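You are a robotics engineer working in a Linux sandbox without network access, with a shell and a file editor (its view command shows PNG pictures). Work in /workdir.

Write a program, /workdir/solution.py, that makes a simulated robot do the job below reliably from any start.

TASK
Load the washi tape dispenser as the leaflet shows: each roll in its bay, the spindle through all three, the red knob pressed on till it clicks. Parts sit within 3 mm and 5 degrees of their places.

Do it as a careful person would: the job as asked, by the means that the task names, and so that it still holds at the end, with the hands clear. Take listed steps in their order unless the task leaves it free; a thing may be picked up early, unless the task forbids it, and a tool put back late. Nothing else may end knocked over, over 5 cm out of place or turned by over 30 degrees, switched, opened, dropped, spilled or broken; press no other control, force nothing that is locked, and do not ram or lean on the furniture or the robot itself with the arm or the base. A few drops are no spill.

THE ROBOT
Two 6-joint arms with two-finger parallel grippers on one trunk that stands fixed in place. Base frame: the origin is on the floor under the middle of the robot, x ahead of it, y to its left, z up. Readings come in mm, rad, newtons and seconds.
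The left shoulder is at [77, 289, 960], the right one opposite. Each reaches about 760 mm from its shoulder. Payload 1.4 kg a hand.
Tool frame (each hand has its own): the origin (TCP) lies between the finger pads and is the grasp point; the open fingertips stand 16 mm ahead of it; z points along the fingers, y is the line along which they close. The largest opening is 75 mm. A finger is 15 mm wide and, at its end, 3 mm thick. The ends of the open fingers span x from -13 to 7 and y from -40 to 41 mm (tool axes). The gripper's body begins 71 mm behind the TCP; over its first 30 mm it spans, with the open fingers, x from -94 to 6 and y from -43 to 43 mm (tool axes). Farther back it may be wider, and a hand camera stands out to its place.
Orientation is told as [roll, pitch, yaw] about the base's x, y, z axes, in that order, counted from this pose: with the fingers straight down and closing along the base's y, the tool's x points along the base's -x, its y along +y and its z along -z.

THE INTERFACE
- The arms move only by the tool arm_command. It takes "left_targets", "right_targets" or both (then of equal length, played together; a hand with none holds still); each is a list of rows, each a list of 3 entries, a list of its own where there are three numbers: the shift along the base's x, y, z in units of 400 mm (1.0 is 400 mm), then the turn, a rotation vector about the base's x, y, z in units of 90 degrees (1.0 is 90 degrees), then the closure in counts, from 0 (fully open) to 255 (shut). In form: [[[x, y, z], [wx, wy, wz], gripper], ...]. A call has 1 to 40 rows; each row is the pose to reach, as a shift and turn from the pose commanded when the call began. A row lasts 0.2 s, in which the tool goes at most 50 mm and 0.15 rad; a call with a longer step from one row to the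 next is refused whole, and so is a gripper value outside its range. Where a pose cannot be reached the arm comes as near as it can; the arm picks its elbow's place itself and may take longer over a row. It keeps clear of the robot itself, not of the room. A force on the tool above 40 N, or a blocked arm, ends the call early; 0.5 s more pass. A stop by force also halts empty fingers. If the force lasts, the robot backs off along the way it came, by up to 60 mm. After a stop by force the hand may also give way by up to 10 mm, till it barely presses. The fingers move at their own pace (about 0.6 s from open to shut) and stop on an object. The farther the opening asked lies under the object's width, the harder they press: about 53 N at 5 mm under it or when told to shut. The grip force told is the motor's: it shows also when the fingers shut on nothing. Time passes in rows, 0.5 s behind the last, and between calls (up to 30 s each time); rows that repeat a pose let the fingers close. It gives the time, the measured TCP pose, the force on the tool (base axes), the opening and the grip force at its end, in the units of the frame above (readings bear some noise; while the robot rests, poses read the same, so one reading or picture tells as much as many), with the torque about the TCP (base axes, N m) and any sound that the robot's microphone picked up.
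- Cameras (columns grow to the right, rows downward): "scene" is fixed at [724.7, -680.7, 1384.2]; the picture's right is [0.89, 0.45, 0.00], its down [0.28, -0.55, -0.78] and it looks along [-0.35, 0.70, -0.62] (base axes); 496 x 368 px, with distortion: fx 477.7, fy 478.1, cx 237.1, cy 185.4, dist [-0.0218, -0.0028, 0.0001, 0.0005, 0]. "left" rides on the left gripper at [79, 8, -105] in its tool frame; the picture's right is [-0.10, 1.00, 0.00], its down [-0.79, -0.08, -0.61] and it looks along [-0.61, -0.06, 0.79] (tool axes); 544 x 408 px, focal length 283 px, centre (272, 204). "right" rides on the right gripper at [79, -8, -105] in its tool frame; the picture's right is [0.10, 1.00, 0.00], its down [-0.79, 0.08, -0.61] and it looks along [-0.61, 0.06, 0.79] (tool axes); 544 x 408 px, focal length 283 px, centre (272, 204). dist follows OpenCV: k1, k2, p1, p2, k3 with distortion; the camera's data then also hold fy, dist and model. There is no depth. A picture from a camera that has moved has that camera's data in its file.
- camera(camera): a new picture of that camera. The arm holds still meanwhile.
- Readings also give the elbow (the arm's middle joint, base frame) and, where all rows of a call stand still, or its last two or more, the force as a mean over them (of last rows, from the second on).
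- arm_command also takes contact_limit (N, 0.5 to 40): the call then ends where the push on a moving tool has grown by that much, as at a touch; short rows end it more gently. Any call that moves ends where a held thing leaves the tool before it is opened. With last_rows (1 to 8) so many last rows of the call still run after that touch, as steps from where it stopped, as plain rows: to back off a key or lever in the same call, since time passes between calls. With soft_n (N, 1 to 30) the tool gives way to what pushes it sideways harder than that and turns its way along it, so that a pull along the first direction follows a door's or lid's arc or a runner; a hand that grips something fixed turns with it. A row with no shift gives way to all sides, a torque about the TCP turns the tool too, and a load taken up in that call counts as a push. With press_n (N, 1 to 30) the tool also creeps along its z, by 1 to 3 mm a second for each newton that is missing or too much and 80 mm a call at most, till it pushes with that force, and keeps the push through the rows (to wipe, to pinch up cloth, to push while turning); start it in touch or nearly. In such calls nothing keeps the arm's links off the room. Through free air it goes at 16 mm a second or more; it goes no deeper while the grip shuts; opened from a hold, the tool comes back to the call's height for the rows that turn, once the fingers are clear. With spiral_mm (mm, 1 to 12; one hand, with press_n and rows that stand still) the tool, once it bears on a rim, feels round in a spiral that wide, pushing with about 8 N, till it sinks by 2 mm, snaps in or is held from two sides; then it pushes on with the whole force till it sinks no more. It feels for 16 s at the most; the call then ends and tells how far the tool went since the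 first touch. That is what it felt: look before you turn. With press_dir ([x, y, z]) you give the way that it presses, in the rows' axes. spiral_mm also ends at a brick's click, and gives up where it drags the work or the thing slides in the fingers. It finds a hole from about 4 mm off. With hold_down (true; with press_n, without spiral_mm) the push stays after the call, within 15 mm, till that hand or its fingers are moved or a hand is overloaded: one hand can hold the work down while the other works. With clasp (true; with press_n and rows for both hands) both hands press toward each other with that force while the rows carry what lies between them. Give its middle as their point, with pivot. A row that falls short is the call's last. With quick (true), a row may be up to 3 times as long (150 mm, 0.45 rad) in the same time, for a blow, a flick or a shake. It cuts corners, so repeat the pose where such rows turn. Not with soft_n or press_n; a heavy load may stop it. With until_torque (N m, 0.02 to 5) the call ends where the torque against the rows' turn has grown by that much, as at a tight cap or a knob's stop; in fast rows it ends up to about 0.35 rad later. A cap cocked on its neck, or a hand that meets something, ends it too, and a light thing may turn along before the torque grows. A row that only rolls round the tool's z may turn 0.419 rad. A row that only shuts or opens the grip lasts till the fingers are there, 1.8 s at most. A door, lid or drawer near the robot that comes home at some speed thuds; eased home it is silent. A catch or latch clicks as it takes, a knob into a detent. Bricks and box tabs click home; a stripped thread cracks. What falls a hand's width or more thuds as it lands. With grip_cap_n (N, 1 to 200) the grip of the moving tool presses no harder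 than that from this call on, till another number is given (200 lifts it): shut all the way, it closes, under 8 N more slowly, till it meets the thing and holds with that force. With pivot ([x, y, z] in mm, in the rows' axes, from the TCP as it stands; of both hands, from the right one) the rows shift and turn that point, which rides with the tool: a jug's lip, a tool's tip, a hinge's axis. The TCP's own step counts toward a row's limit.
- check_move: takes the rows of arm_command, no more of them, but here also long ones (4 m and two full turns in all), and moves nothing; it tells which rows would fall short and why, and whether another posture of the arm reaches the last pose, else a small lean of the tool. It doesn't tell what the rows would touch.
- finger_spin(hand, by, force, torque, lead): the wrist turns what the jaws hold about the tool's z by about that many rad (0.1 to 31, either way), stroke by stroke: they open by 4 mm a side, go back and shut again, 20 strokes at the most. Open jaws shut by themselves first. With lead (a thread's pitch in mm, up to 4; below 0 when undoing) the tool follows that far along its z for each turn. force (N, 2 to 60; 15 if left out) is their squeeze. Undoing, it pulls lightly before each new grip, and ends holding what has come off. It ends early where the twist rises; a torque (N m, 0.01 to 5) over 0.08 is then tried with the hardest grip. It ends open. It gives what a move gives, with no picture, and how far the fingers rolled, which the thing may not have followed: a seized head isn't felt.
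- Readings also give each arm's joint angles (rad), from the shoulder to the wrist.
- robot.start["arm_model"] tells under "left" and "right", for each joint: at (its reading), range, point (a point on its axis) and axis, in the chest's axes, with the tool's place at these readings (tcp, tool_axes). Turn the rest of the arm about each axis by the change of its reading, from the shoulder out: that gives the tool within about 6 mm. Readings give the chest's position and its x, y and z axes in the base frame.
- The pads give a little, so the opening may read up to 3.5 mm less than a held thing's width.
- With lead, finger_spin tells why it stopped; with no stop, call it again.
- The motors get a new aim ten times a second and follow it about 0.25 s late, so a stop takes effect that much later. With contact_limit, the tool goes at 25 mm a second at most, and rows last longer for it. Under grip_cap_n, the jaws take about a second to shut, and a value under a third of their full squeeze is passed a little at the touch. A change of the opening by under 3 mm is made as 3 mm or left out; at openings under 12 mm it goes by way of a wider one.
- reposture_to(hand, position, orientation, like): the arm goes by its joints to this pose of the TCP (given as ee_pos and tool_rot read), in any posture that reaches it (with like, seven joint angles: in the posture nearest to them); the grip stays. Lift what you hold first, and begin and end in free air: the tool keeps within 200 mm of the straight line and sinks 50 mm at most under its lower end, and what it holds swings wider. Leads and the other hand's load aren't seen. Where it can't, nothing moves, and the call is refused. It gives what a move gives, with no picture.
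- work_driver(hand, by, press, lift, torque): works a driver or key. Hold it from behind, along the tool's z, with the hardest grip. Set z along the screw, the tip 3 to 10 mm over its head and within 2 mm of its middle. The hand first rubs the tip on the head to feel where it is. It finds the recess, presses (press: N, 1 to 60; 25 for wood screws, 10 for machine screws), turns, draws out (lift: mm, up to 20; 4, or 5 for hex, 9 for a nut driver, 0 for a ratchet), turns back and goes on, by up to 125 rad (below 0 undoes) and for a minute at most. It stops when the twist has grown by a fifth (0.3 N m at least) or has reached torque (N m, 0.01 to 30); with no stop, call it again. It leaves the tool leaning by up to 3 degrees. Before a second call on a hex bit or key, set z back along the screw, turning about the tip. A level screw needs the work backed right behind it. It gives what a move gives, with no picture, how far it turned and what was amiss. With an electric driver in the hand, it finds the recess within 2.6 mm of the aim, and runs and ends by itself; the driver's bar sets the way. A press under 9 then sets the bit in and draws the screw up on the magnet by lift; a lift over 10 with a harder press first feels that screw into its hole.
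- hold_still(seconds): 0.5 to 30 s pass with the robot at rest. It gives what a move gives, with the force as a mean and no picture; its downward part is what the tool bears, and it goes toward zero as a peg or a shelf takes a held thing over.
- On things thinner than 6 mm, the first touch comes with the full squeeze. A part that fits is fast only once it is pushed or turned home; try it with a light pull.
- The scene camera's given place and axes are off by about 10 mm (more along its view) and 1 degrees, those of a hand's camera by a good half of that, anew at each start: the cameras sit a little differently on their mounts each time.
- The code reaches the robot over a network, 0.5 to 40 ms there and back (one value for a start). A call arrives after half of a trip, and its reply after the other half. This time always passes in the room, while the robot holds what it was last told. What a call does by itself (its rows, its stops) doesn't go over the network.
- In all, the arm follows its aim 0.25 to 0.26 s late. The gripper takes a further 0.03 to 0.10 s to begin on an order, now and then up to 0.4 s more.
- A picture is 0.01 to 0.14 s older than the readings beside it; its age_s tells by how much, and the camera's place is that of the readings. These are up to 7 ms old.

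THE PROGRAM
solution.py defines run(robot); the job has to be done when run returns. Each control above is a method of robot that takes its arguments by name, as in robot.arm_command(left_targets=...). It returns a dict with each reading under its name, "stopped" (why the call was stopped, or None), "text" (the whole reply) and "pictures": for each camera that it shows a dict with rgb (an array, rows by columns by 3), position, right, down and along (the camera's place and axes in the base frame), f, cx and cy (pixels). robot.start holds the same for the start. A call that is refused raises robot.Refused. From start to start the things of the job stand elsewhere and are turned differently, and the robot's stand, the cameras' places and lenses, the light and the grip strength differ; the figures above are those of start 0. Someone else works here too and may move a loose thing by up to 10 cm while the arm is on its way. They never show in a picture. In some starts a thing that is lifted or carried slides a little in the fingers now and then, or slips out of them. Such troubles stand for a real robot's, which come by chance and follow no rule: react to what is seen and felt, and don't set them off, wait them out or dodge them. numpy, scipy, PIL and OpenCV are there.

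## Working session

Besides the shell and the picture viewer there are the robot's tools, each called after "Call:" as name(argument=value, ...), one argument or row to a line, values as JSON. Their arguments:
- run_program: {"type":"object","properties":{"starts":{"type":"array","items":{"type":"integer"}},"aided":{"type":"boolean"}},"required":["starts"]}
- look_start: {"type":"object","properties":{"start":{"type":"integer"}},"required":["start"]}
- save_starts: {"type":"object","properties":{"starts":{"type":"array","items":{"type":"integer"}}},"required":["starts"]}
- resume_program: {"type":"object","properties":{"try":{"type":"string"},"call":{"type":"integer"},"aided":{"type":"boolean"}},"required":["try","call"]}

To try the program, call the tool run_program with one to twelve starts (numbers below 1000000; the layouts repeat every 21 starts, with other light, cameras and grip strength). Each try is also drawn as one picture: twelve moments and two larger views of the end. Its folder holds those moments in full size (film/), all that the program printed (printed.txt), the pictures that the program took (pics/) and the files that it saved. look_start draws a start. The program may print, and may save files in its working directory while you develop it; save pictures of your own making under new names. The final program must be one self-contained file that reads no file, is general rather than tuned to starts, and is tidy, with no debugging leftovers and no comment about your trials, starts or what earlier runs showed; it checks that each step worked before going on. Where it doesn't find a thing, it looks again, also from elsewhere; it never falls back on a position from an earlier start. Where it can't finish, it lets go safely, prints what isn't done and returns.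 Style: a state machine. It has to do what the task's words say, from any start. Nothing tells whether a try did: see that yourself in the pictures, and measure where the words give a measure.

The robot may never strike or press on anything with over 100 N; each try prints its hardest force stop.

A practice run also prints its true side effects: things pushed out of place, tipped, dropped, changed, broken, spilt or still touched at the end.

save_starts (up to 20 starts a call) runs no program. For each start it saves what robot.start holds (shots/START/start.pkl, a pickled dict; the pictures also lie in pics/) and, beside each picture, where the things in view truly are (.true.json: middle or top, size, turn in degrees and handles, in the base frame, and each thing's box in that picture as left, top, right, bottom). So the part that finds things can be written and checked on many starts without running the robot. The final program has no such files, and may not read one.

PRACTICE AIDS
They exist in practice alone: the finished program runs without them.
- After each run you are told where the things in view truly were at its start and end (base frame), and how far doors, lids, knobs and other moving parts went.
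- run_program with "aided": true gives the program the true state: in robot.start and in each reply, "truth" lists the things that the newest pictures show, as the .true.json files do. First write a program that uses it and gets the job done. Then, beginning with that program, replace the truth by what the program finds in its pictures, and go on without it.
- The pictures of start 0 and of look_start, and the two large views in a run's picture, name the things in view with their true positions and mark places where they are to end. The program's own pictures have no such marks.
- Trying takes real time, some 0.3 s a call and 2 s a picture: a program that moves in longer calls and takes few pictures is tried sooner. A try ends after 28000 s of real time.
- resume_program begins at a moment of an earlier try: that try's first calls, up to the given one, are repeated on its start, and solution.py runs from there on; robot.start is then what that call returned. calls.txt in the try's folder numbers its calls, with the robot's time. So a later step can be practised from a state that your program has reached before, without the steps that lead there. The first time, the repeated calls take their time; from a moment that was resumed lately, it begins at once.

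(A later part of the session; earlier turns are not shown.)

```bash
cd /workdir && cat src/c_solid.py src/d_view.py
```

```text
# ---------------------------------------------------------------- shapes

class Solid:
    """Convex pieces, with points along their edges to match against pictures."""

    def __init__(self):
        self.corners, self.planes = [], []
        self.edges = np.zeros((0, 14))      # point, tangent, normals of both faces, sharpness, weight
        self.faces = np.zeros((0, 6))       # point, normal

    def add(self, corners, weight=1.0, step=2.5):
        corners = np.asarray(corners, float)
        hull = ConvexHull(corners)
        self.corners.append(corners)
        self.planes.append(np.unique(hull.equations.round(4), axis=0))
        normals, rows = hull.equations[:, :3], []
        for (i, k), j in np.ndenumerate(hull.neighbors):
            bend = normals[i] @ normals[j]
            if weight and j > i and bend < 0.99999:
                a, b = corners[np.delete(hull.simplices[i], k)]
                length = np.linalg.norm(b - a)
                n = int(length / step) + 1
                rows += [[*(a + (b - a) * (t + 0.5) / n), *(b - a) / length, *normals[i], *normals[j],
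                          bend < 0.6, weight * length / n] for t in range(n)]
        self.edges = np.vstack([self.edges, *rows])
        triangles, dice = corners[hull.simplices], np.random.default_rng(0)
        areas = np.linalg.norm(np.cross(triangles[:, 1] - triangles[:, 0], triangles[:, 2] - triangles[:, 0]), axis=1)
        picks = dice.choice(len(areas), int(weight * min(hull.area / 25, 250)), p=areas / areas.sum())
        points = (dice.dirichlet([1, 1, 1], len(picks))[..., None] * triangles[picks]).sum(1)
        self.faces = np.vstack([self.faces, np.c_[points, normals[picks]]])
        return self

    def block(self, x, y, z, weight=1.0):
        return self.add([(a, b, c) for a in x for b in y for c in z], weight)

    def prism(self, x, outline, weight=1.0):
        return self.add([(a, b, c) for a in x for b, c in outline], weight)

    def lathe(self, profile, weight=1.0):
        return self.add([(x, *p) for x, r in profile for p in circle(r, 32)], weight)

    def ring(self, x, facing, radius, centre=(0, 0), weight=1.0):
        """A circle drawn on a face that looks along x."""
        n = int(2.5 * radius)
        rows = [[x, *(centre + radius * p), 0, -p[1], p[0], facing, 0, 0, facing, 0, 0, 1, weight * 2.5]
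                for p in circle(1, n)]
        self.edges = np.vstack([self.edges, rows])
        return self

    def hides(self, eye, points, margin=-0.15):
        """Which points lie in or behind the solid, seen from the eye."""
        hidden = np.zeros(len(points), bool)
        for planes in self.planes:
            rate = (points - eye) @ planes[:, :3].T + 1e-9
            t = (margin - planes[:, :3] @ eye - planes[:, 3]) / rate
            hidden |= np.where(rate > 0, t, 1).min(1).clip(max=1) > np.where(rate < 0, t, 0).max(1).clip(min=0)
        return hidden

    def distance(self, points):
        """Distance of the points from the solid, never too high; negative inside."""
        corners = np.vstack(self.corners)
        out = np.maximum(corners.min(0) - points, points - corners.max(0)).max(-1)
        near = out < 70
        out[near] = np.min([(points[near] @ p[:, :3].T + p[:, 3]).max(1) for p in self.planes], 0)
        return out

    def skin(self, eye):
        """Points on the faces that the eye sees."""
        points = self.faces[((eye - self.faces[:, :3]) * self.faces[:, 3:]).sum(1) > 0, :3]
        return points[~self.hides(eye, points)]

    def visible(self, eye):
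        e = self.edges
        one, two = (((eye - e[:, :3]) * e[:, k:k + 3]).sum(1) > 0 for k in (6, 9))
        e = e[(one != two) | (one & (e[:, 12] > 0))]
        return e[~self.hides(eye, e[:, :3])]


def circle(radius, n, first=0.0, last=None):
    t = np.linspace(first, first + 2 * np.pi if last is None else last, n, endpoint=last is not None)
    return radius * np.c_[np.cos(t), np.sin(t)]


# The stand's frame lies on the table under its middle; x runs along the spindle from the knob's
# side to the head's side, and the cutter is at -y. A part's x is its axis; the knob's points to its mouth.
AXIS = np.array([9.0, 43.0])
INNER, OUTER = 38.5, 50.5                   # faces of the uprights
ROLL_RADIUS = 24.0
ROLLS = {"teal": (21.0, -27.0), "pink": (16.0, -2.5), "yellow": (26.0, 24.5)}   # width, middle of the bay
KNOB_RADIUS, KNOB_LENGTH = 14.0, 18.0
HEAD_RADIUS, HEAD_LENGTH, SHAFT_RADIUS, SHAFT_LENGTH, PIN_RADIUS, PIN_LENGTH = 14.0, 16.0, 7.0, 103.5, 4.5, 10.5
REST_HEIGHT = 24.0


def stand_solid():
    s = Solid().block((-66, 66), (-48.9, 48.9), (6.1, 14)).block((-50.4, 50.4), (-45.8, -36.4), (31.3, 34.1))
    arch = AXIS + np.vstack([[(y, z) for y in (-27.8, 27.8) for z in (-29, -26)], circle(21, 18, 0.24, np.pi - 0.24)])
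    for k in (-1, 1):
        s.prism((k * INNER, k * OUTER), arch).block((k * 39, k * 49), (-45, -37), (14, 31.3))
        s.ring(k * INNER, -k, 9.3, AXIS, 0.5).ring(k * OUTER, k, 9.3, AXIS, 0.5)
        s.prism((-INNER - 1, INNER + 1), AXIS + [(0, -31), (k * 25, -31), (k * 25, -14.5), (k * 21, -14.5)], 0.5)
    for x in (-13.5, 8.5):
        s.add([(x + dx, AXIS[0] + dy, z) for dy in (-23.2, 23.2)
               for dx, z in ((-2, 13), (2, 13), (-2, 28), (2, 28), (0, 32))], 0.5)
    return s


def roll_solid(width, cores=(16.8, 15.0)):
    s = Solid().lathe([(-width / 2, ROLL_RADIUS), (width / 2, ROLL_RADIUS)])
    for k in (-1, 1):
        for radius in cores:
            s.ring(k * width / 2, k, radius, weight=0.7)
    return s


def knob_solid(c=1.6, d=0.8):
    r, x = KNOB_RADIUS, KNOB_LENGTH / 2
    return Solid().lathe([(-x, r - c), (c - x, r), (x - d, r), (x, r - d)]).ring(x, 1, 5.5)


def spindle_solid():
    """Its origin is the middle of the head, and x points to the pin."""
    x, r = HEAD_LENGTH / 2, HEAD_RADIUS
    end = x + SHAFT_LENGTH
    s = Solid().lathe([(-x, r - 1.5), (1.5 - x, r), (x - 1.5, r), (x, r - 1.5)])
    s.lathe([(x - 1, SHAFT_RADIUS), (end - 2.2, SHAFT_RADIUS), (end, SHAFT_RADIUS - 2.2)])
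    return s.lathe([(end - 1, PIN_RADIUS), (end + PIN_LENGTH - 1, PIN_RADIUS), (end + PIN_LENGTH, PIN_RADIUS - 1)])


# A finger in the tool frame, from the tip up: front corner (x, z), back corner (x, z), thickness.
FINGER = [((7, 16), (-6, 15), 2.5), ((7, -12), (-28, -11), 7), ((7, -28), (-40, -27), 13.5),
          ((7, -53), (-52, -43), 25), ((7, -62), (-52, -62), 25)]


def hand_solid(width):
    s, half = Solid(), width / 2
    for k in (-1, 1):
        for piece in (FINGER[:2], FINGER[1:3], FINGER[2:]):
            s.add([(x, k * (half + y), z) for *ends, thick in piece for x, z in ends for y in (0, thick)], 0)
    s.block((-95, 7), (-half - 35, half + 35), (-72, -61), 0).block((-94, 7), (-43, 43), (-101, -71), 0)
    return s.block((-76, -12), (-32, 32), (-200, -101), 0)


# The outline of the right hand's open fingers as its camera sees it: x, y from the pad, z.
FINGER_OUTLINES = [
    (1, [(-41.3, 23.9, -61.9), (7, 24.2, -61.7), (6.1, 25.1, -53.2), (6.4, 19.9, -41.6), (7.1, 13.4, -28.3),
         (7.2, 6.5, -12.1), (8.3, 1.1, 13.2), (4.8, 0.1, 16.9), (-6.3, -0.3, 14.8), (-28.4, 0.2, -11.4),
         (-52.3, 1, -42.9)]),
    (-1, [(4.1, 34.6, -73.2), (3.4, 34.9, -63), (6.9, 31.8, -63.3), (6.9, 13.7, -63.3)]),
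    (-1, [(-40.8, -1, -34.7), (-27.3, -0.8, -11.7), (-4.8, -0.1, 15.3), (7.2, 0, 13.8), (6.5, -3, 15.5),
          (6.4, -7.6, -10.7), (7, -13, -24.9), (6.1, -24, -49.2), (4.6, -25.1, -67), (-52.8, -34.8, -60.8)]),
    (0, [(-0.8, 19.9, -69.8), (-0.6, -3.1, -69.8)])]


def finger_outline(side, width):
    """Points on the outline of the fingers, and its direction there."""
    points, tangents = [], []
    for moves, corners in FINGER_OUTLINES:
        corners = (np.array(corners) + [0, moves * width / 2, 0]) * [1, -side, 1]
        for a, b in zip(corners[:-1], corners[1:]):
            n = int(np.linalg.norm(b - a) / 2.5) + 1
            points += [a + (b - a) * (t + 0.5) / n for t in range(n)]
            tangents += [-side * unit(b - a)] * n
    return np.array(points), np.array(tangents)


# ---------------------------------------------------------------- pictures

def picture_pose(picture):
    U, _, V = np.linalg.svd(np.array([picture["right"], picture["down"], picture["along"]]).T)
    return pose(U @ V, picture["position"])


# Ranges of hue, saturation and brightness, with the table taken as white.
COLOURS = {"stand": [(8, 34), (0.22, 1), (0, 0.65)], "teal": [(150, 195), (0.15, 1), (0.1, 9)],
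           "pink": [(-35, 5), (0.13, 0.42), (0.35, 9)], "yellow": [(39, 68), (0.36, 1), (0.3, 9)],
           "spindle": [(26, 44), (0.2, 0.52), (0.55, 9)], "knob": [(-8, 14), (0.42, 1), (0.2, 9)],
           "table": [(-99, 399), (-1, 0.13), (0.35, 9)]}
CELL = 4.0
GRID = np.moveaxis(np.mgrid[140:860:CELL, -520:520:CELL], 0, -1)    # the ground within reach


class View:
    """One picture of a hand's camera. Poses handed to it are in the camera's frame."""

    def __init__(self, picture, arm, arms=()):
        self.arm, self.width = arm, arm.width
        self.q = arm.motor_joints(picture_pose(picture) @ inv(arm.given_mount))
        self.postures = [(a, self.q if a is arm else a.q, a.width) for a in arms]
        self.f = np.array([picture["f"], picture.get("fy", picture["f"])])
        self.centre = np.array([picture["cx"], picture["cy"]]) - 0.5
        self.image = cv2.GaussianBlur(np.asarray(picture["rgb"], np.float32), (0, 0), 0.6)
        self.size = np.array(self.image.shape[1::-1])
        self.cache = {}

    def camera(self, error=None):
        return self.arm.tool(self.q, error) @ self.arm.mount

    def project(self, points):
        return points[..., :2] / np.maximum(points[..., 2:], 1) * self.f + self.centre

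    def inside(self, uv, margin=3):
        return ((uv > margin) & (uv < self.size - 1 - margin)).all(-1)

    def sample(self, image, uv):
        return cv2.remap(image, np.asarray(uv, np.float32), None, cv2.INTER_LINEAR, borderMode=cv2.BORDER_REPLICATE)

    def normals(self, points, tangents):
        """Pixels of edge points, the edges' normals there and the pixels to a millimetre along them."""
        uv = self.project(points)
        t = self.project(points + tangents) - uv
        scale = np.linalg.norm(t, axis=-1) + 1e-9
        return uv, t[..., ::-1] * [-1, 1] / scale[..., None], scale

    def sees(self, points, others):
        seen = (points[:, 2] > 25) & self.inside(self.project(points))
        for other, place, margin in others:
            back = inv(place)
            seen[seen] = ~other.hides(back[:3, 3], apply(back, points[seen]), margin)
        return seen

    def outline(self, solid, M, others):
        """The solid's edge points that are in sight, with pixels, normals and length in pixels."""
        edges = solid.visible(inv(M)[:3, 3])
        points = apply(M, edges[:, :3])
        seen = self.sees(points, others)
        edges = edges[seen]
        uv, normals, scale = self.normals(points[seen], edges[:, 3:6] @ M[:3, :3].T)
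        return edges[:, :3], uv, normals, edges[:, 13] * scale

    def silhouette(self, solid, M):
        mask = np.zeros(self.image.shape[:2], np.uint8)
        for corners in solid.corners:
            points = apply(M, corners)
            if points[:, 2].max() > 20:
                uv = self.project(np.c_[points[:, :2], points[:, 2].clip(min=5)]).clip(-2e4, 2e4)
                cv2.fillConvexPoly(mask, cv2.convexHull((uv * 8).astype(np.int32)), 1, shift=3)
        return mask

    def colour(self, name):
        """How much each pixel has the colour of this thing."""
        if "hsv" not in self.cache:
            soft = cv2.GaussianBlur(self.image, (0, 0), 0.7)
            glare = ((soft[..., :1] - 235) / 15).clip(0, 1)
            hsv = cv2.cvtColor(np.float32(soft / self.arm.white), cv2.COLOR_RGB2HSV)
            hsv[..., 0] = (hsv[..., 0] + 60) % 360 - 60
            self.cache["hsv"] = hsv, glare
        if name not in self.cache:
            (hsv, glare), (low, high) = self.cache["hsv"], np.float32(COLOURS[name]).T
            if name != "table":             # glare pales a colour and turns it toward yellow
                low, high = low * (1 - glare * np.float32([0, 0.4, 0])), high + glare * np.float32([25, 0, 0])
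            depth = np.minimum(hsv - low, high - hsv) / np.float32([5, 0.06, 0.12])
            self.cache[name] = (depth.min(2) + 0.5).clip(0, 1)
        return self.cache[name]

    def unclear(self):
        """How much each pixel is too bright or too dark to tell its colour."""
        hsv, glare = self.cache["hsv"]
        return np.maximum(glare[..., 0], (3 - 10 * hsv[..., 2]).clip(0, 1))

    def clear_of(self, others):
        mask = sum(self.silhouette(solid, M) for solid, M, _ in others)
        return np.float32(cv2.dilate(mask, np.ones((5, 5))) == 0)

    def at(self, image, points):
        """The image's values where these points of the room are seen, and zero outside it."""
        uv = self.project(apply(inv(self.camera()), points))
        return cv2.remap(image, np.float32(uv), None, cv2.INTER_LINEAR)

    def from_above(self, image, height):
        return self.at(image, np.dstack([GRID, np.full(GRID.shape[:2], height)]))

    def steps(self, uv, normals, reach, rising=False):
        """Places and strengths of the steps of colour along each normal."""
        offsets = np.arange(-reach - 1, reach + 1.1, 0.5)
        grid = uv[:, None] + offsets[:, None] * normals[:, None]
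        along = normals[:, None, ::-1] * [1, -1]
        colours = sum(self.sample(self.image, grid + k * along) for k in (-1.2, 0, 1.2)) / 3
        change = colours[:, 2:] - colours[:, :-2]
        size = change.mean(2).clip(min=0) * 1.7 if rising else np.linalg.norm(change, axis=2)
        a, b, c = size[:, :-2], size[:, 1:-1], size[:, 2:]
        peak = (b > a) & (b >= c)
        k = b / (3 + 0.05 * colours[:, 2:-2].mean(2))
        places = offsets[2:-2] + peak * 0.25 * (a - c) / np.minimum(a - 2 * b + c, -1e-6)
        return places, peak * k * k / (1 + k * k) * (0.5 + k.clip(max=6) / 12)

    def pull(self, M, points, uv, normals, length, steps, blur):
        """Least squares terms that draw the points of a thing at M to the steps, and how well they agree."""
        places, strength = steps
        seen = apply(M, points)
        miss = places - ((self.project(seen) - uv) * normals).sum(1)[:, None]
        near = strength * np.exp(-0.5 * (miss / blur) ** 2)
        total = near.sum(1)
        weight = total / (total + 0.25) * length / 5 / (blur ** 2 + 0.1)
        n = normals * self.f
        g = np.c_[n, -(n * seen[:, :2]).sum(1) / seen[:, 2]] / seen[:, 2:] @ M[:3, :3]
        J = np.c_[g, np.cross(points, g)]
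        return (J.T @ (J * weight[:, None]), J.T @ (weight * (near * miss).sum(1) / (total + 1e-9)),
                near.max(1) @ length / length.sum())

    def fit(self, solid, M, expected, spread, others, blurs):
        """Fit a solid's edges to the picture from pose M on; `spread` is the covariance of `expected`."""
        prior = np.linalg.inv(spread)
        for blur in blurs:
            points, uv, normals, length = self.outline(solid, M, others)
            if length.sum() < 20:
                return None
            steps = self.steps(uv, normals, int(2.5 * blur + 1.5))
            for _ in range(4):
                H, g, _ = self.pull(M, points, uv, normals, length, steps, blur)
                M = M @ twist(np.linalg.solve(H + prior, g + prior @ untwist(inv(M) @ expected)))
        return (M, *self.pull(M, points, uv, normals, length, steps, 0.8))

    def patch(self, thing, M, others):
        """Pixels of points on the thing's faces that are in sight."""
        points = apply(M, thing.solid.skin(inv(M)[:3, 3]))
        return self.project(points[self.sees(points, others)])

    def slide(self, thing, M, others, reach):
        """Slide a thing across the picture to where its edges and its colour meet the picture's best."""
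        if "directions" not in self.cache:
            soft = cv2.GaussianBlur(self.image, (0, 0), 1.0)
            gx, gy = (cv2.Sobel(soft, -1, k, 1 - k) / (16 + 0.24 * soft.mean(2, keepdims=True)) for k in (1, 0))
            maps = [((gx * float(c) + gy * float(s)) ** 2).sum(2) for c, s in circle(1, 16)[:8]]
            maps = [cv2.GaussianBlur(m / (1 + m), (0, 0), 1.3) for m in maps]
            self.cache["directions"] = [np.pad(m - 0.7 * o, 60) for m, o in zip(maps, maps[4:] + maps[:4])]
        _, uv, normals, length = self.outline(thing.solid, M, others)
        patch, reach = self.patch(thing, M, others), int(min(reach, 60))
        if length.sum() < 20 or len(patch) < 5:
            return 0, M

        def window(image, pixel):
            x, y = np.round(pixel).astype(int) + 60
            return image[y - reach:y + reach + 1, x - reach:x + reach + 1]
        ways = np.round(np.arctan2(normals[:, 1], normals[:, 0]) * 8 / np.pi).astype(int) % 8
        some, colour = range(0, len(uv), len(uv) // 200 + 1), np.pad(self.colour(thing.name), 60)
        total = sum(length[i] * window(self.cache["directions"][ways[i]], uv[i]) for i in some) / (length[some].sum() + 20)
        total *= 0.1 + np.mean([window(colour, p) for p in patch[::len(patch) // 60 + 1]], 0)
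        best = np.array(np.unravel_index(total.argmax(), total.shape))[::-1] - reach
        a, b = (unit([*(uv.mean(0) + d - self.centre) / self.f, 1]) for d in (0, best))
        return total.max(), pose(rot(np.cross(a, b))) @ M


def locate_camera(arm, views):
    """Find where the camera sits on the hand from the outline of the open fingers."""
    view, given = views[0], inv(arm.given_mount)
    points, tangents = finger_outline(arm.side, view.width)
    light = cv2.GaussianBlur(np.mean([np.log(v.image.mean(2) + 10) for v in views], 0), (0, 0), 2.5)
    grid = np.mgrid[-20:21:2, -20:21:2, -20:21:2].reshape(3, -1).T
    uv, normals, _ = view.normals(apply(given, points) + grid[:, None], tangents @ given[:3, :3].T)
    rise = (view.sample(light, uv + 4 * normals) - view.sample(light, uv - 4 * normals)).clip(-0.6, 0.6)
    M = shift(*grid[(rise * view.inside(uv)).mean(1).argmax()]) @ given
    prior = np.diag([0, 0, 0, 1, 1, 1]) * 10 / (0.6 * DEG) ** 2
    for blur in (4, 3, 2, 1.5, 1, 0.7, 0.7):
        uv, normals, scale = view.normals(apply(M, points), tangents @ M[:3, :3].T)
        terms = [v.pull(M, points, uv, normals, 2.5 * scale * view.inside(uv) / len(views),
                        v.steps(uv, normals, int(3 * blur + 1), rising=True), blur) for v in views]
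        H, g, agreement = (sum(t) for t in zip(*terms))
        M = M @ twist(np.linalg.solve(H + prior, g + prior @ untwist(inv(M) @ given)))
    arm.mount = inv(M)
    return agreement / len(views)
```

```bash
cd /workdir && cat src/e_world.py
```

```text
# ---------------------------------------------------------------- what is where

FLAT = pose(about(1, np.pi / 2))            # a part lying with its x downward


class Thing:
    def __init__(self, name, solid, slot):
        self.name, self.solid, self.slot = name, solid, slot
        self.parent = None                  # the table, an arm or the stand
        self.origin = None                  # pose in the parent's frame; None while it is not found


class Estimate:
    """Kalman filter over the errors of both arms, the table's height and the poses of the things."""

    ARM_SPREAD = np.r_[np.array([1.2, 1.2, 1.2, 1.5, 1.5, 3]) * DEG, 3, 3, 3, [0.7 * DEG] * 3]
    PLAY = np.r_[[0.7] * 3, [0.3 * DEG] * 3]                # the part of an arm's error that changes as it moves
    TABLE = 36

    def __init__(self, arms):
        self.arms = list(arms)
        solids = {"stand": stand_solid(), **{name: roll_solid(ROLLS[name][0]) for name in ROLLS},
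                  "spindle": spindle_solid(), "knob": knob_solid()}
        self.things = {n: Thing(n, s, np.arange(6) + 37 + 6 * i) for i, (n, s) in enumerate(solids.items())}
        self.stand = self.things["stand"]
        self.x = np.zeros(37 + 6 * len(solids))
        self.x[self.TABLE] = 740
        self.P = np.diag(np.r_[np.tile(np.r_[self.ARM_SPREAD, self.PLAY], 2), 15, np.ones(6 * len(solids))] ** 2)
        self.slots = {arm: np.arange(18) + 18 * i for i, arm in enumerate(self.arms)}
        self.last_q = {arm: arm.q for arm in self.arms}

    @property
    def table(self):
        return self.x[self.TABLE]

    def save(self):
        return self.x.copy(), self.P.copy(), dict(self.last_q), [(t.parent, t.origin) for t in self.things.values()]

    def restore(self, state):
        self.x, self.P, self.last_q = state[0].copy(), state[1].copy(), dict(state[2])
        for thing, place in zip(self.things.values(), state[3]):
            thing.parent, thing.origin = place
        for arm in self.arms:
            arm.error = self.x[self.slots[arm]]

    def frame(self, parent, x):
        if parent is None:
            return shift(0, 0, x[self.TABLE])
        return parent.tool(error=x[self.slots[parent]]) if isinstance(parent, Arm) else self.pose(parent, x)

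    def pose(self, thing, x=None):
        x = self.x if x is None else x
        return self.frame(thing.parent, x) @ thing.origin @ twist(x[thing.slot])

    def put(self, thing, M, shifts, turns, parent=None):
        """Set a thing's pose anew, with its uncertainty along and about the parent's axes."""
        thing.parent, thing.origin = parent, inv(self.frame(parent, self.x)) @ M
        self.x[thing.slot] = self.P[thing.slot] = self.P[:, thing.slot] = 0
        self.loosen(thing, shifts, turns)

    def lay(self, thing, M, shift_by, turn_by):
        self.put(thing, M, (shift_by, shift_by, 0.15), (0.1 * DEG, 0.1 * DEG, turn_by))

    def doubt(self, thing, shifts, turns):
        R = np.kron(np.eye(2), thing.origin[:3, :3])
        return R.T @ np.diag(np.r_[shifts, turns] ** 2.0) @ R

    def loosen(self, thing, shifts, turns):
        self.P[np.ix_(thing.slot, thing.slot)] += self.doubt(thing, shifts, turns)

    def age(self, arm, q):
        """Forget as much of the arm's play as it has moved."""
        keep = np.exp(-np.abs(q - self.last_q[arm]).max() / 0.6 - 0.01)
        k = self.slots[arm][12:]
        self.x[k] *= keep
        self.P[k] *= keep
        self.P[:, k] *= keep
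        self.P[k, k] += (1 - keep ** 2) * self.PLAY ** 2
        self.last_q[arm], arm.error = q, self.x[self.slots[arm]]

    def expect(self, view, thing):
        """The thing's pose in the camera's frame and its derivative by the state."""
        def relative(x):
            return inv(view.camera(x[self.slots[view.arm]])) @ self.pose(thing, x)
        used, link = [self.TABLE, *self.slots[view.arm]], thing
        while isinstance(link, Thing):
            used, link = used + [*link.slot], link.parent
        M, J = relative(self.x), np.zeros((6, len(self.x)))
        for i in {*used, *self.slots.get(link, [])}:
            D = inv(M) @ relative(self.x + 1e-6 * (np.arange(len(self.x)) == i))
            J[:, i] = np.array([*D[:3, 3], D[2, 1], D[0, 2], D[1, 0]]) / 1e-6
        return M, J

    def innovation(self, thing, expected, J, fit):
        """Gain terms of a fit, and how surprising it is."""
        M, H, g = fit[:3]
        ray = np.r_[inv(M)[:3, 3] * 0.004, 0, 0, 0]
        spin = 0.15 * DEG if thing is self.stand else 3.0
        floor = np.diag(np.r_[0.1, 0.1, 0.1, spin, 0.15 * DEG, 0.15 * DEG] ** 2) + np.outer(ray, ray)
        residual = g + H @ untwist(inv(expected) @ M)
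        soften = np.linalg.inv(np.eye(6) + H @ (J @ self.P @ J.T + floor))
        miss = np.linalg.solve(H + 1e-3 * np.diag([1, 1, 1, 300, 300, 300]), residual)
        return soften @ H, soften @ residual, miss @ soften @ H @ miss

    def update(self, thing, expected, J, fit):
        H, g, _ = self.innovation(thing, expected, J, fit)
        K = self.P @ J.T
        self.x += K @ g
        self.P -= K @ H @ K.T
        self.P = (self.P + self.P.T) / 2
        for other in self.things.values():
            if other.origin is not None:
                other.origin = other.origin @ twist(self.x[other.slot])
                self.x[other.slot] = 0
        for arm in self.arms:
            arm.error = self.x[self.slots[arm]]
```

```bash
cd /workdir && cat src/f_scene.py
```

```text
def resting_poses(name):
    """The ways in which a thing can lie on the table, at the origin."""
    def turned(count, M, full=2):
        return list(pose(about(2, np.arange(count) * full * np.pi / count)) @ M)
    if name == "stand":
        return [turned(24, np.eye(4))]
    if name == "spindle":
        middle = shift(-SHAFT_LENGTH / 2, 0, 0)
        lean = pose(about(1, (HEAD_RADIUS - SHAFT_RADIUS) / SHAFT_LENGTH))
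        return [turned(36, shift(0, 0, REST_HEIGHT) @ middle), turned(24, middle @ shift(0, 0, HEAD_RADIUS) @ lean)]
    if name == "knob":
        up = shift(0, 0, KNOB_LENGTH / 2)
        return [[up @ FLAT], [up @ inv(FLAT)], turned(12, shift(0, 0, KNOB_RADIUS))]
    return [[shift(0, 0, ROLLS[name][0] / 2) @ FLAT], turned(6, shift(0, 0, ROLL_RADIUS), 1)]


def distance_from(cells):
    return CELL * cv2.distanceTransform(np.uint8(~cells), cv2.DIST_L2, 5).clip(max=250)


def look_up(cells, points):
    i, j = (((points[..., k] - GRID[0, 0, k]) / CELL + 0.5).astype(int).clip(0, cells.shape[k] - 1) for k in (0, 1))
    return cells[i, j]


class Scene(Estimate):
    """Finds and follows the things in pictures, and maps the leaflet and the free table."""

    SIZES = {"stand": (120, 120), "spindle": (125, 15), "knob": (30, 30), **dict.fromkeys(ROLLS, (50, 50))}
    LEAN = np.tan(20 * DEG)                 # of the leaflet
    SEEN, SURE = 0.3, 0.42                  # least score of a fit that is expected, and of one that isn't

    def __init__(self, arms):
        super().__init__(arms)
        self.leaflet = None                 # direction away from the robot, and the distance of its foot
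        self.inland = np.full(GRID.shape[:2], 999.0)        # distance from the edge of the table
        self.open = np.full(GRID.shape[:2], 999.0)          # distance from things that aren't the job's
        self.hands = {}

    def known(self):
        return [t for t in self.things.values() if t.origin is not None]

    def covers(self, view, thing=None):
        """Everything else that may hide a thing in this view."""
        back, out = inv(view.camera()), []
        for arm, q, width in view.postures:
            if round(width) not in self.hands:
                self.hands[round(width)] = hand_solid(round(width))
            margin = 0.3 if thing and thing.parent is arm else 1.2 if arm is view.arm else 2.5
            out.append((self.hands[round(width)], back @ arm.tool(q), margin))
        return out + [(t.solid, back @ self.pose(t), 0.0) for t in self.known() if t is not thing]

    def set_white(self, views):
        """The table is the least warm of the bright surfaces below the cameras."""
        for arm in self.arms:
            pixels = []
            for v in (v for v in views if v.arm is arm):
                clear = v.from_above(v.clear_of(self.covers(v)), self.table) > 0.99
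                near = (np.abs(GRID - [480, 0]) < [180, 250]).all(-1)
                pixels.append(v.from_above(v.image, self.table)[clear & near])
            pixels = np.vstack(pixels)
            pixels = pixels[(pixels.mean(1) > np.percentile(pixels.mean(1), 30)) & (pixels.max(1) < 250)]
            order = np.argsort(pixels[:, 2] / pixels[:, 0])
            arm.white = np.median(pixels[order[int(0.75 * len(order)):int(0.95 * len(order))]], 0)

    def match(self, view, thing, start, expected, spread, others, blurs=(2.5, 1.7, 1.1, 0.8, 0.8)):
        """Fit from this start; the score counts edges, colour and nearness to what is expected."""
        fit = view.fit(thing.solid, start, expected, spread + np.diag([1e-2] * 3 + [1e-6] * 3), others, blurs)
        if fit is None:
            return 0, None
        patch = view.patch(thing, fit[0], others)
        colours = np.maximum(view.colour(thing.name), 0.5 * view.unclear())
        colour = view.sample(colours, patch[None]).mean() if len(patch) > 4 else 0
        mask = view.silhouette(thing.solid, fit[0])
        around = cv2.dilate(mask, np.ones((11, 11))) > cv2.dilate(mask, np.ones((3, 3)))
        outside = view.colour(thing.name)[around].mean()
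        return fit[3] - 0.4 * max(0, 0.65 - colour + outside), fit

    def track(self, view, thing, least=0.3):
        """Refine a thing's pose from a view and tell the score, or None if it should be out of sight."""
        self.age(view.arm, view.q)
        others = self.covers(view, thing)
        expected = inv(view.camera()) @ self.pose(thing)
        length = view.outline(thing.solid, expected, others)[3].sum()
        whole = thing.solid.visible(inv(expected)[:3, 3])[:, 13].sum() * view.f[0] / np.linalg.norm(expected[:3, 3])
        if length < max(40, 0.75 * least * whole):
            return None
        expected, J = self.expect(view, thing)
        nudge = self.nudge(thing)
        spread = J @ self.P @ J.T + self.doubt(thing, *nudge)
        reach = 2.5 * np.sqrt(np.trace(spread[:3, :3]) / 2) * view.f[0] / np.linalg.norm(expected[:3, 3])
        starts = expected, view.slide(thing, expected, others, min(reach, 40))[1]
        score, fit = max((self.match(view, thing, M, expected, spread, others) for M in starts), key=lambda m: m[0])
        if score < self.SEEN:
            return score
        for _ in range(4 if score > self.SURE else 1):
            if self.innovation(thing, expected, J, fit)[2] < 20:
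                self.update(thing, expected, J, fit)
                return score
            self.loosen(thing, *nudge)
        return 0.9 * self.SEEN

    def nudge(self, thing):
        """How far a thing may have slid unnoticed, along and about its parent's axes."""
        if thing.parent is None:
            return (3, 3, 0.1), (0.1 * DEG, 0.1 * DEG, 3 * DEG)
        if thing.parent is self.stand:
            return (1.5, 0.7, 0.7), (0, 1.5 * DEG, 1.5 * DEG)
        return (1.5, 0.2, 1.5), (0.5 * DEG, 3 * DEG, 0.5 * DEG)

    def before_leaflet(self, points):
        away, foot = self.leaflet
        return (foot + self.LEAN * (points[..., 2] - self.table) - points[..., :2] @ away) / np.hypot(1, self.LEAN)

    def candidates(self, view, thing):
        """Spots on the table where a patch of the thing's colour and size is seen."""
        clear = view.clear_of(self.covers(view, thing))
        patch, table = (view.from_above(view.colour(n) * clear, self.table + 20) for n in (thing.name, "table"))
        length, width = np.array(self.SIZES[thing.name]) / CELL
        size, n = (length + width) / 2, int(length)
        cells, response = np.moveaxis(np.mgrid[-n:n + 1, -n:n + 1], 0, -1), 0
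        for c, s in circle(1, 24)[:1 if length == width else 12]:
            u, v = cells @ [c, s] / length, cells @ [-s, c] / width
            core = (u * u + v * v < 0.3) if length == width else (np.abs(u) < 0.5) & (np.abs(v) < 0.5)
            rim = (cv2.dilate(np.uint8(core), np.ones((9, 9))) > 0) & ~core
            response = np.maximum(response, cv2.filter2D(patch, -1, core / core.sum() - 1.3 * rim / rim.sum()))
        response = response * (cv2.GaussianBlur(table, (0, 0), 0.3 * size + 3) / 0.25).clip(max=1) * (self.inland > -10)
        peaks = (response == cv2.dilate(response, np.ones((int(size),) * 2))) & (response > 0.08)
        return [(r, view, spot) for r, spot in zip(response[peaks], GRID[peaks])]

    def guesses(self, thing, view, spot):
        """Fits of the thing, in each way that it can lie, at a spot of one view."""
        self.age(view.arm, view.q)
        others, back = self.covers(view, thing), inv(view.camera())
        reach = (0.2 * self.SIZES[thing.name][0] + 8) * view.f[0] / np.linalg.norm(apply(back, [[*spot, self.table]]))
        for poses in resting_poses(thing.name):
            slid = [(*view.slide(thing, back @ G, others, reach), G) for G in shift(*spot, self.table) @ poses]
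            for _, start, guess in sorted(slid, key=lambda s: -s[0])[:1 + len(poses) // 8]:
                self.lay(thing, guess, 20, 12 * DEG)
                expected, J = self.expect(view, thing)
                score, fit = self.match(view, thing, start, expected, J @ self.P @ J.T, others, (4, 3, 2, 1.3, 0.8, 0.8))
                if score > self.SURE:
                    seen, k = view.camera() @ fit[0], int(abs(guess[2, 0]) > 0.5)
                    yaw = np.arctan2(*seen[1::-1, k]) - np.arctan2(*guess[1::-1, k])
                    yield score, pose(about(2, yaw) @ guess[:3, :3], [*seen[:2, 3], guess[2, 3]]), view, fit

    def find(self, thing, views, tries=5):
        """Search these views for a thing that may lie anywhere on the table."""
        spots = sorted((c for v in views for c in self.candidates(v, thing)), key=lambda c: -c[0])
        guesses = sorted((g for _, view, spot in spots[:tries] for g in self.guesses(thing, view, spot)),
                         key=lambda g: -g[0])
        thing.origin = None
        before, judged = self.save(), []
        for score, M, view, fit in guesses:
            if len(judged) > 4 or score < guesses[0][0] - 0.2:
                break
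            if not any(np.abs((M - N)[:3, [0, 3]] / [0.2, 8]).max() < 1 for _, N, _ in judged):
                self.lay(thing, M, 20, 12 * DEG)
                self.age(view.arm, view.q)
                self.update(thing, *self.expect(view, thing), fit)
                scores = [score] + [s for v in views if v is not view for s in [self.track(v, thing, 0.6)] if s is not None]
                judged.append(((np.sum(scores) + 0.2) / (len(scores) + 0.5), M, self.save()))
                self.restore(before)
        score, _, state = max(judged, key=lambda j: j[0], default=(0, 0, 0))
        #D say('find',thing.name,*['%.2f %s %s;'%(s,M[:3,3].round(),M[:3,0].round(1)) for s,M,_ in judged])
        if score > (0.57 if thing.name == "knob" else 0.45):
            self.restore(state)
        return thing.origin is not None

    def find_leaflet(self, views):
        """The leaning plane behind the stand on which the print agrees between the two cameras."""
        prints = []
        for v in views:
            clear, light = v.clear_of(self.covers(v)), np.log(v.image.mean(2) + 20)
            fine, coarse = (cv2.GaussianBlur(light * clear, (0, 0), s) / (cv2.GaussianBlur(clear, (0, 0), s) + 1e-3)
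                            for s in (2, 9))
            prints.append((fine - coarse).clip(-0.25, 0.25) * clear)
        middle = self.pose(self.stand)[:2, 3]
        along, height = np.mgrid[-260:261:10, 20:280:10].reshape(2, -1)

        def best(angles, distances):
            scores = []
            for a in angles:
                away = distances[:, None] + height * self.LEAN
                flat = np.stack(np.broadcast_arrays(away, along, self.table + height), -1)
                points = apply(pose(about(2, a), [*middle, 0]), flat)
                left, right = (sum(v.at(p, points) for v, p in zip(views, prints) if v.arm is arm) for arm in self.arms)
                scores.append((left * right).sum(1))
            i, j = np.unravel_index(np.argmax(scores), np.shape(scores))
            return angles[i], distances[j]
        angle, distance = best(np.arange(-80, 81, 4) * DEG, np.arange(30, 340, 8))
        angle, distance = best(angle + np.arange(-4, 5) * DEG, distance + np.arange(-10, 11, 2))
        away = np.array([np.cos(angle), np.sin(angle)])
        self.leaflet = away, middle @ away + distance

    def map_table(self, views):
        """The table is the plain grey area round the stand; what else stands on it is clutter."""
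        grey = seen = 0
        for v in views:
            clear = v.clear_of(self.covers(v))
            soft = cv2.GaussianBlur(np.log(v.image.mean(2) + 20), (0, 0), 1)
            plain = np.hypot(cv2.Sobel(soft, -1, 1, 0), cv2.Sobel(soft, -1, 0, 1)) < 0.4
            grey = grey + v.from_above(v.colour("table") * plain * clear, self.table)
            seen = seen + v.from_above(clear, self.table)
        before = GRID @ self.leaflet[0] < self.leaflet[1]
        free = cv2.morphologyEx(np.uint8((grey > 0.45 * seen + 0.2) & before), cv2.MORPH_OPEN, np.ones((3, 3)))
        count, labels = cv2.connectedComponents(free)
        near = np.linalg.norm(GRID - self.pose(self.stand)[:2, 3], axis=2) < 250
        sizes = np.bincount(labels[near & (free > 0)], minlength=count)
        cells = cv2.findNonZero(np.uint8(sizes[labels] > 0.15 * sizes.max()))
        top = cv2.fillConvexPoly(np.zeros_like(free), cv2.convexHull(cells), 1)
        self.inland = distance_from(top == 0) - distance_from(top > 0)
        ground = np.dstack([GRID, np.full(GRID.shape[:2], self.table + 20)])
        ours = np.min([t.solid.distance(apply(inv(self.pose(t)), ground)) for t in self.known()], 0) < 32
        clutter = (self.inland > 12) & (grey < 0.4 * seen) & (seen > 0.5) & ~ours
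        self.open = distance_from(cv2.morphologyEx(np.uint8(clutter), cv2.MORPH_OPEN, np.ones((3, 3))) > 0)
```

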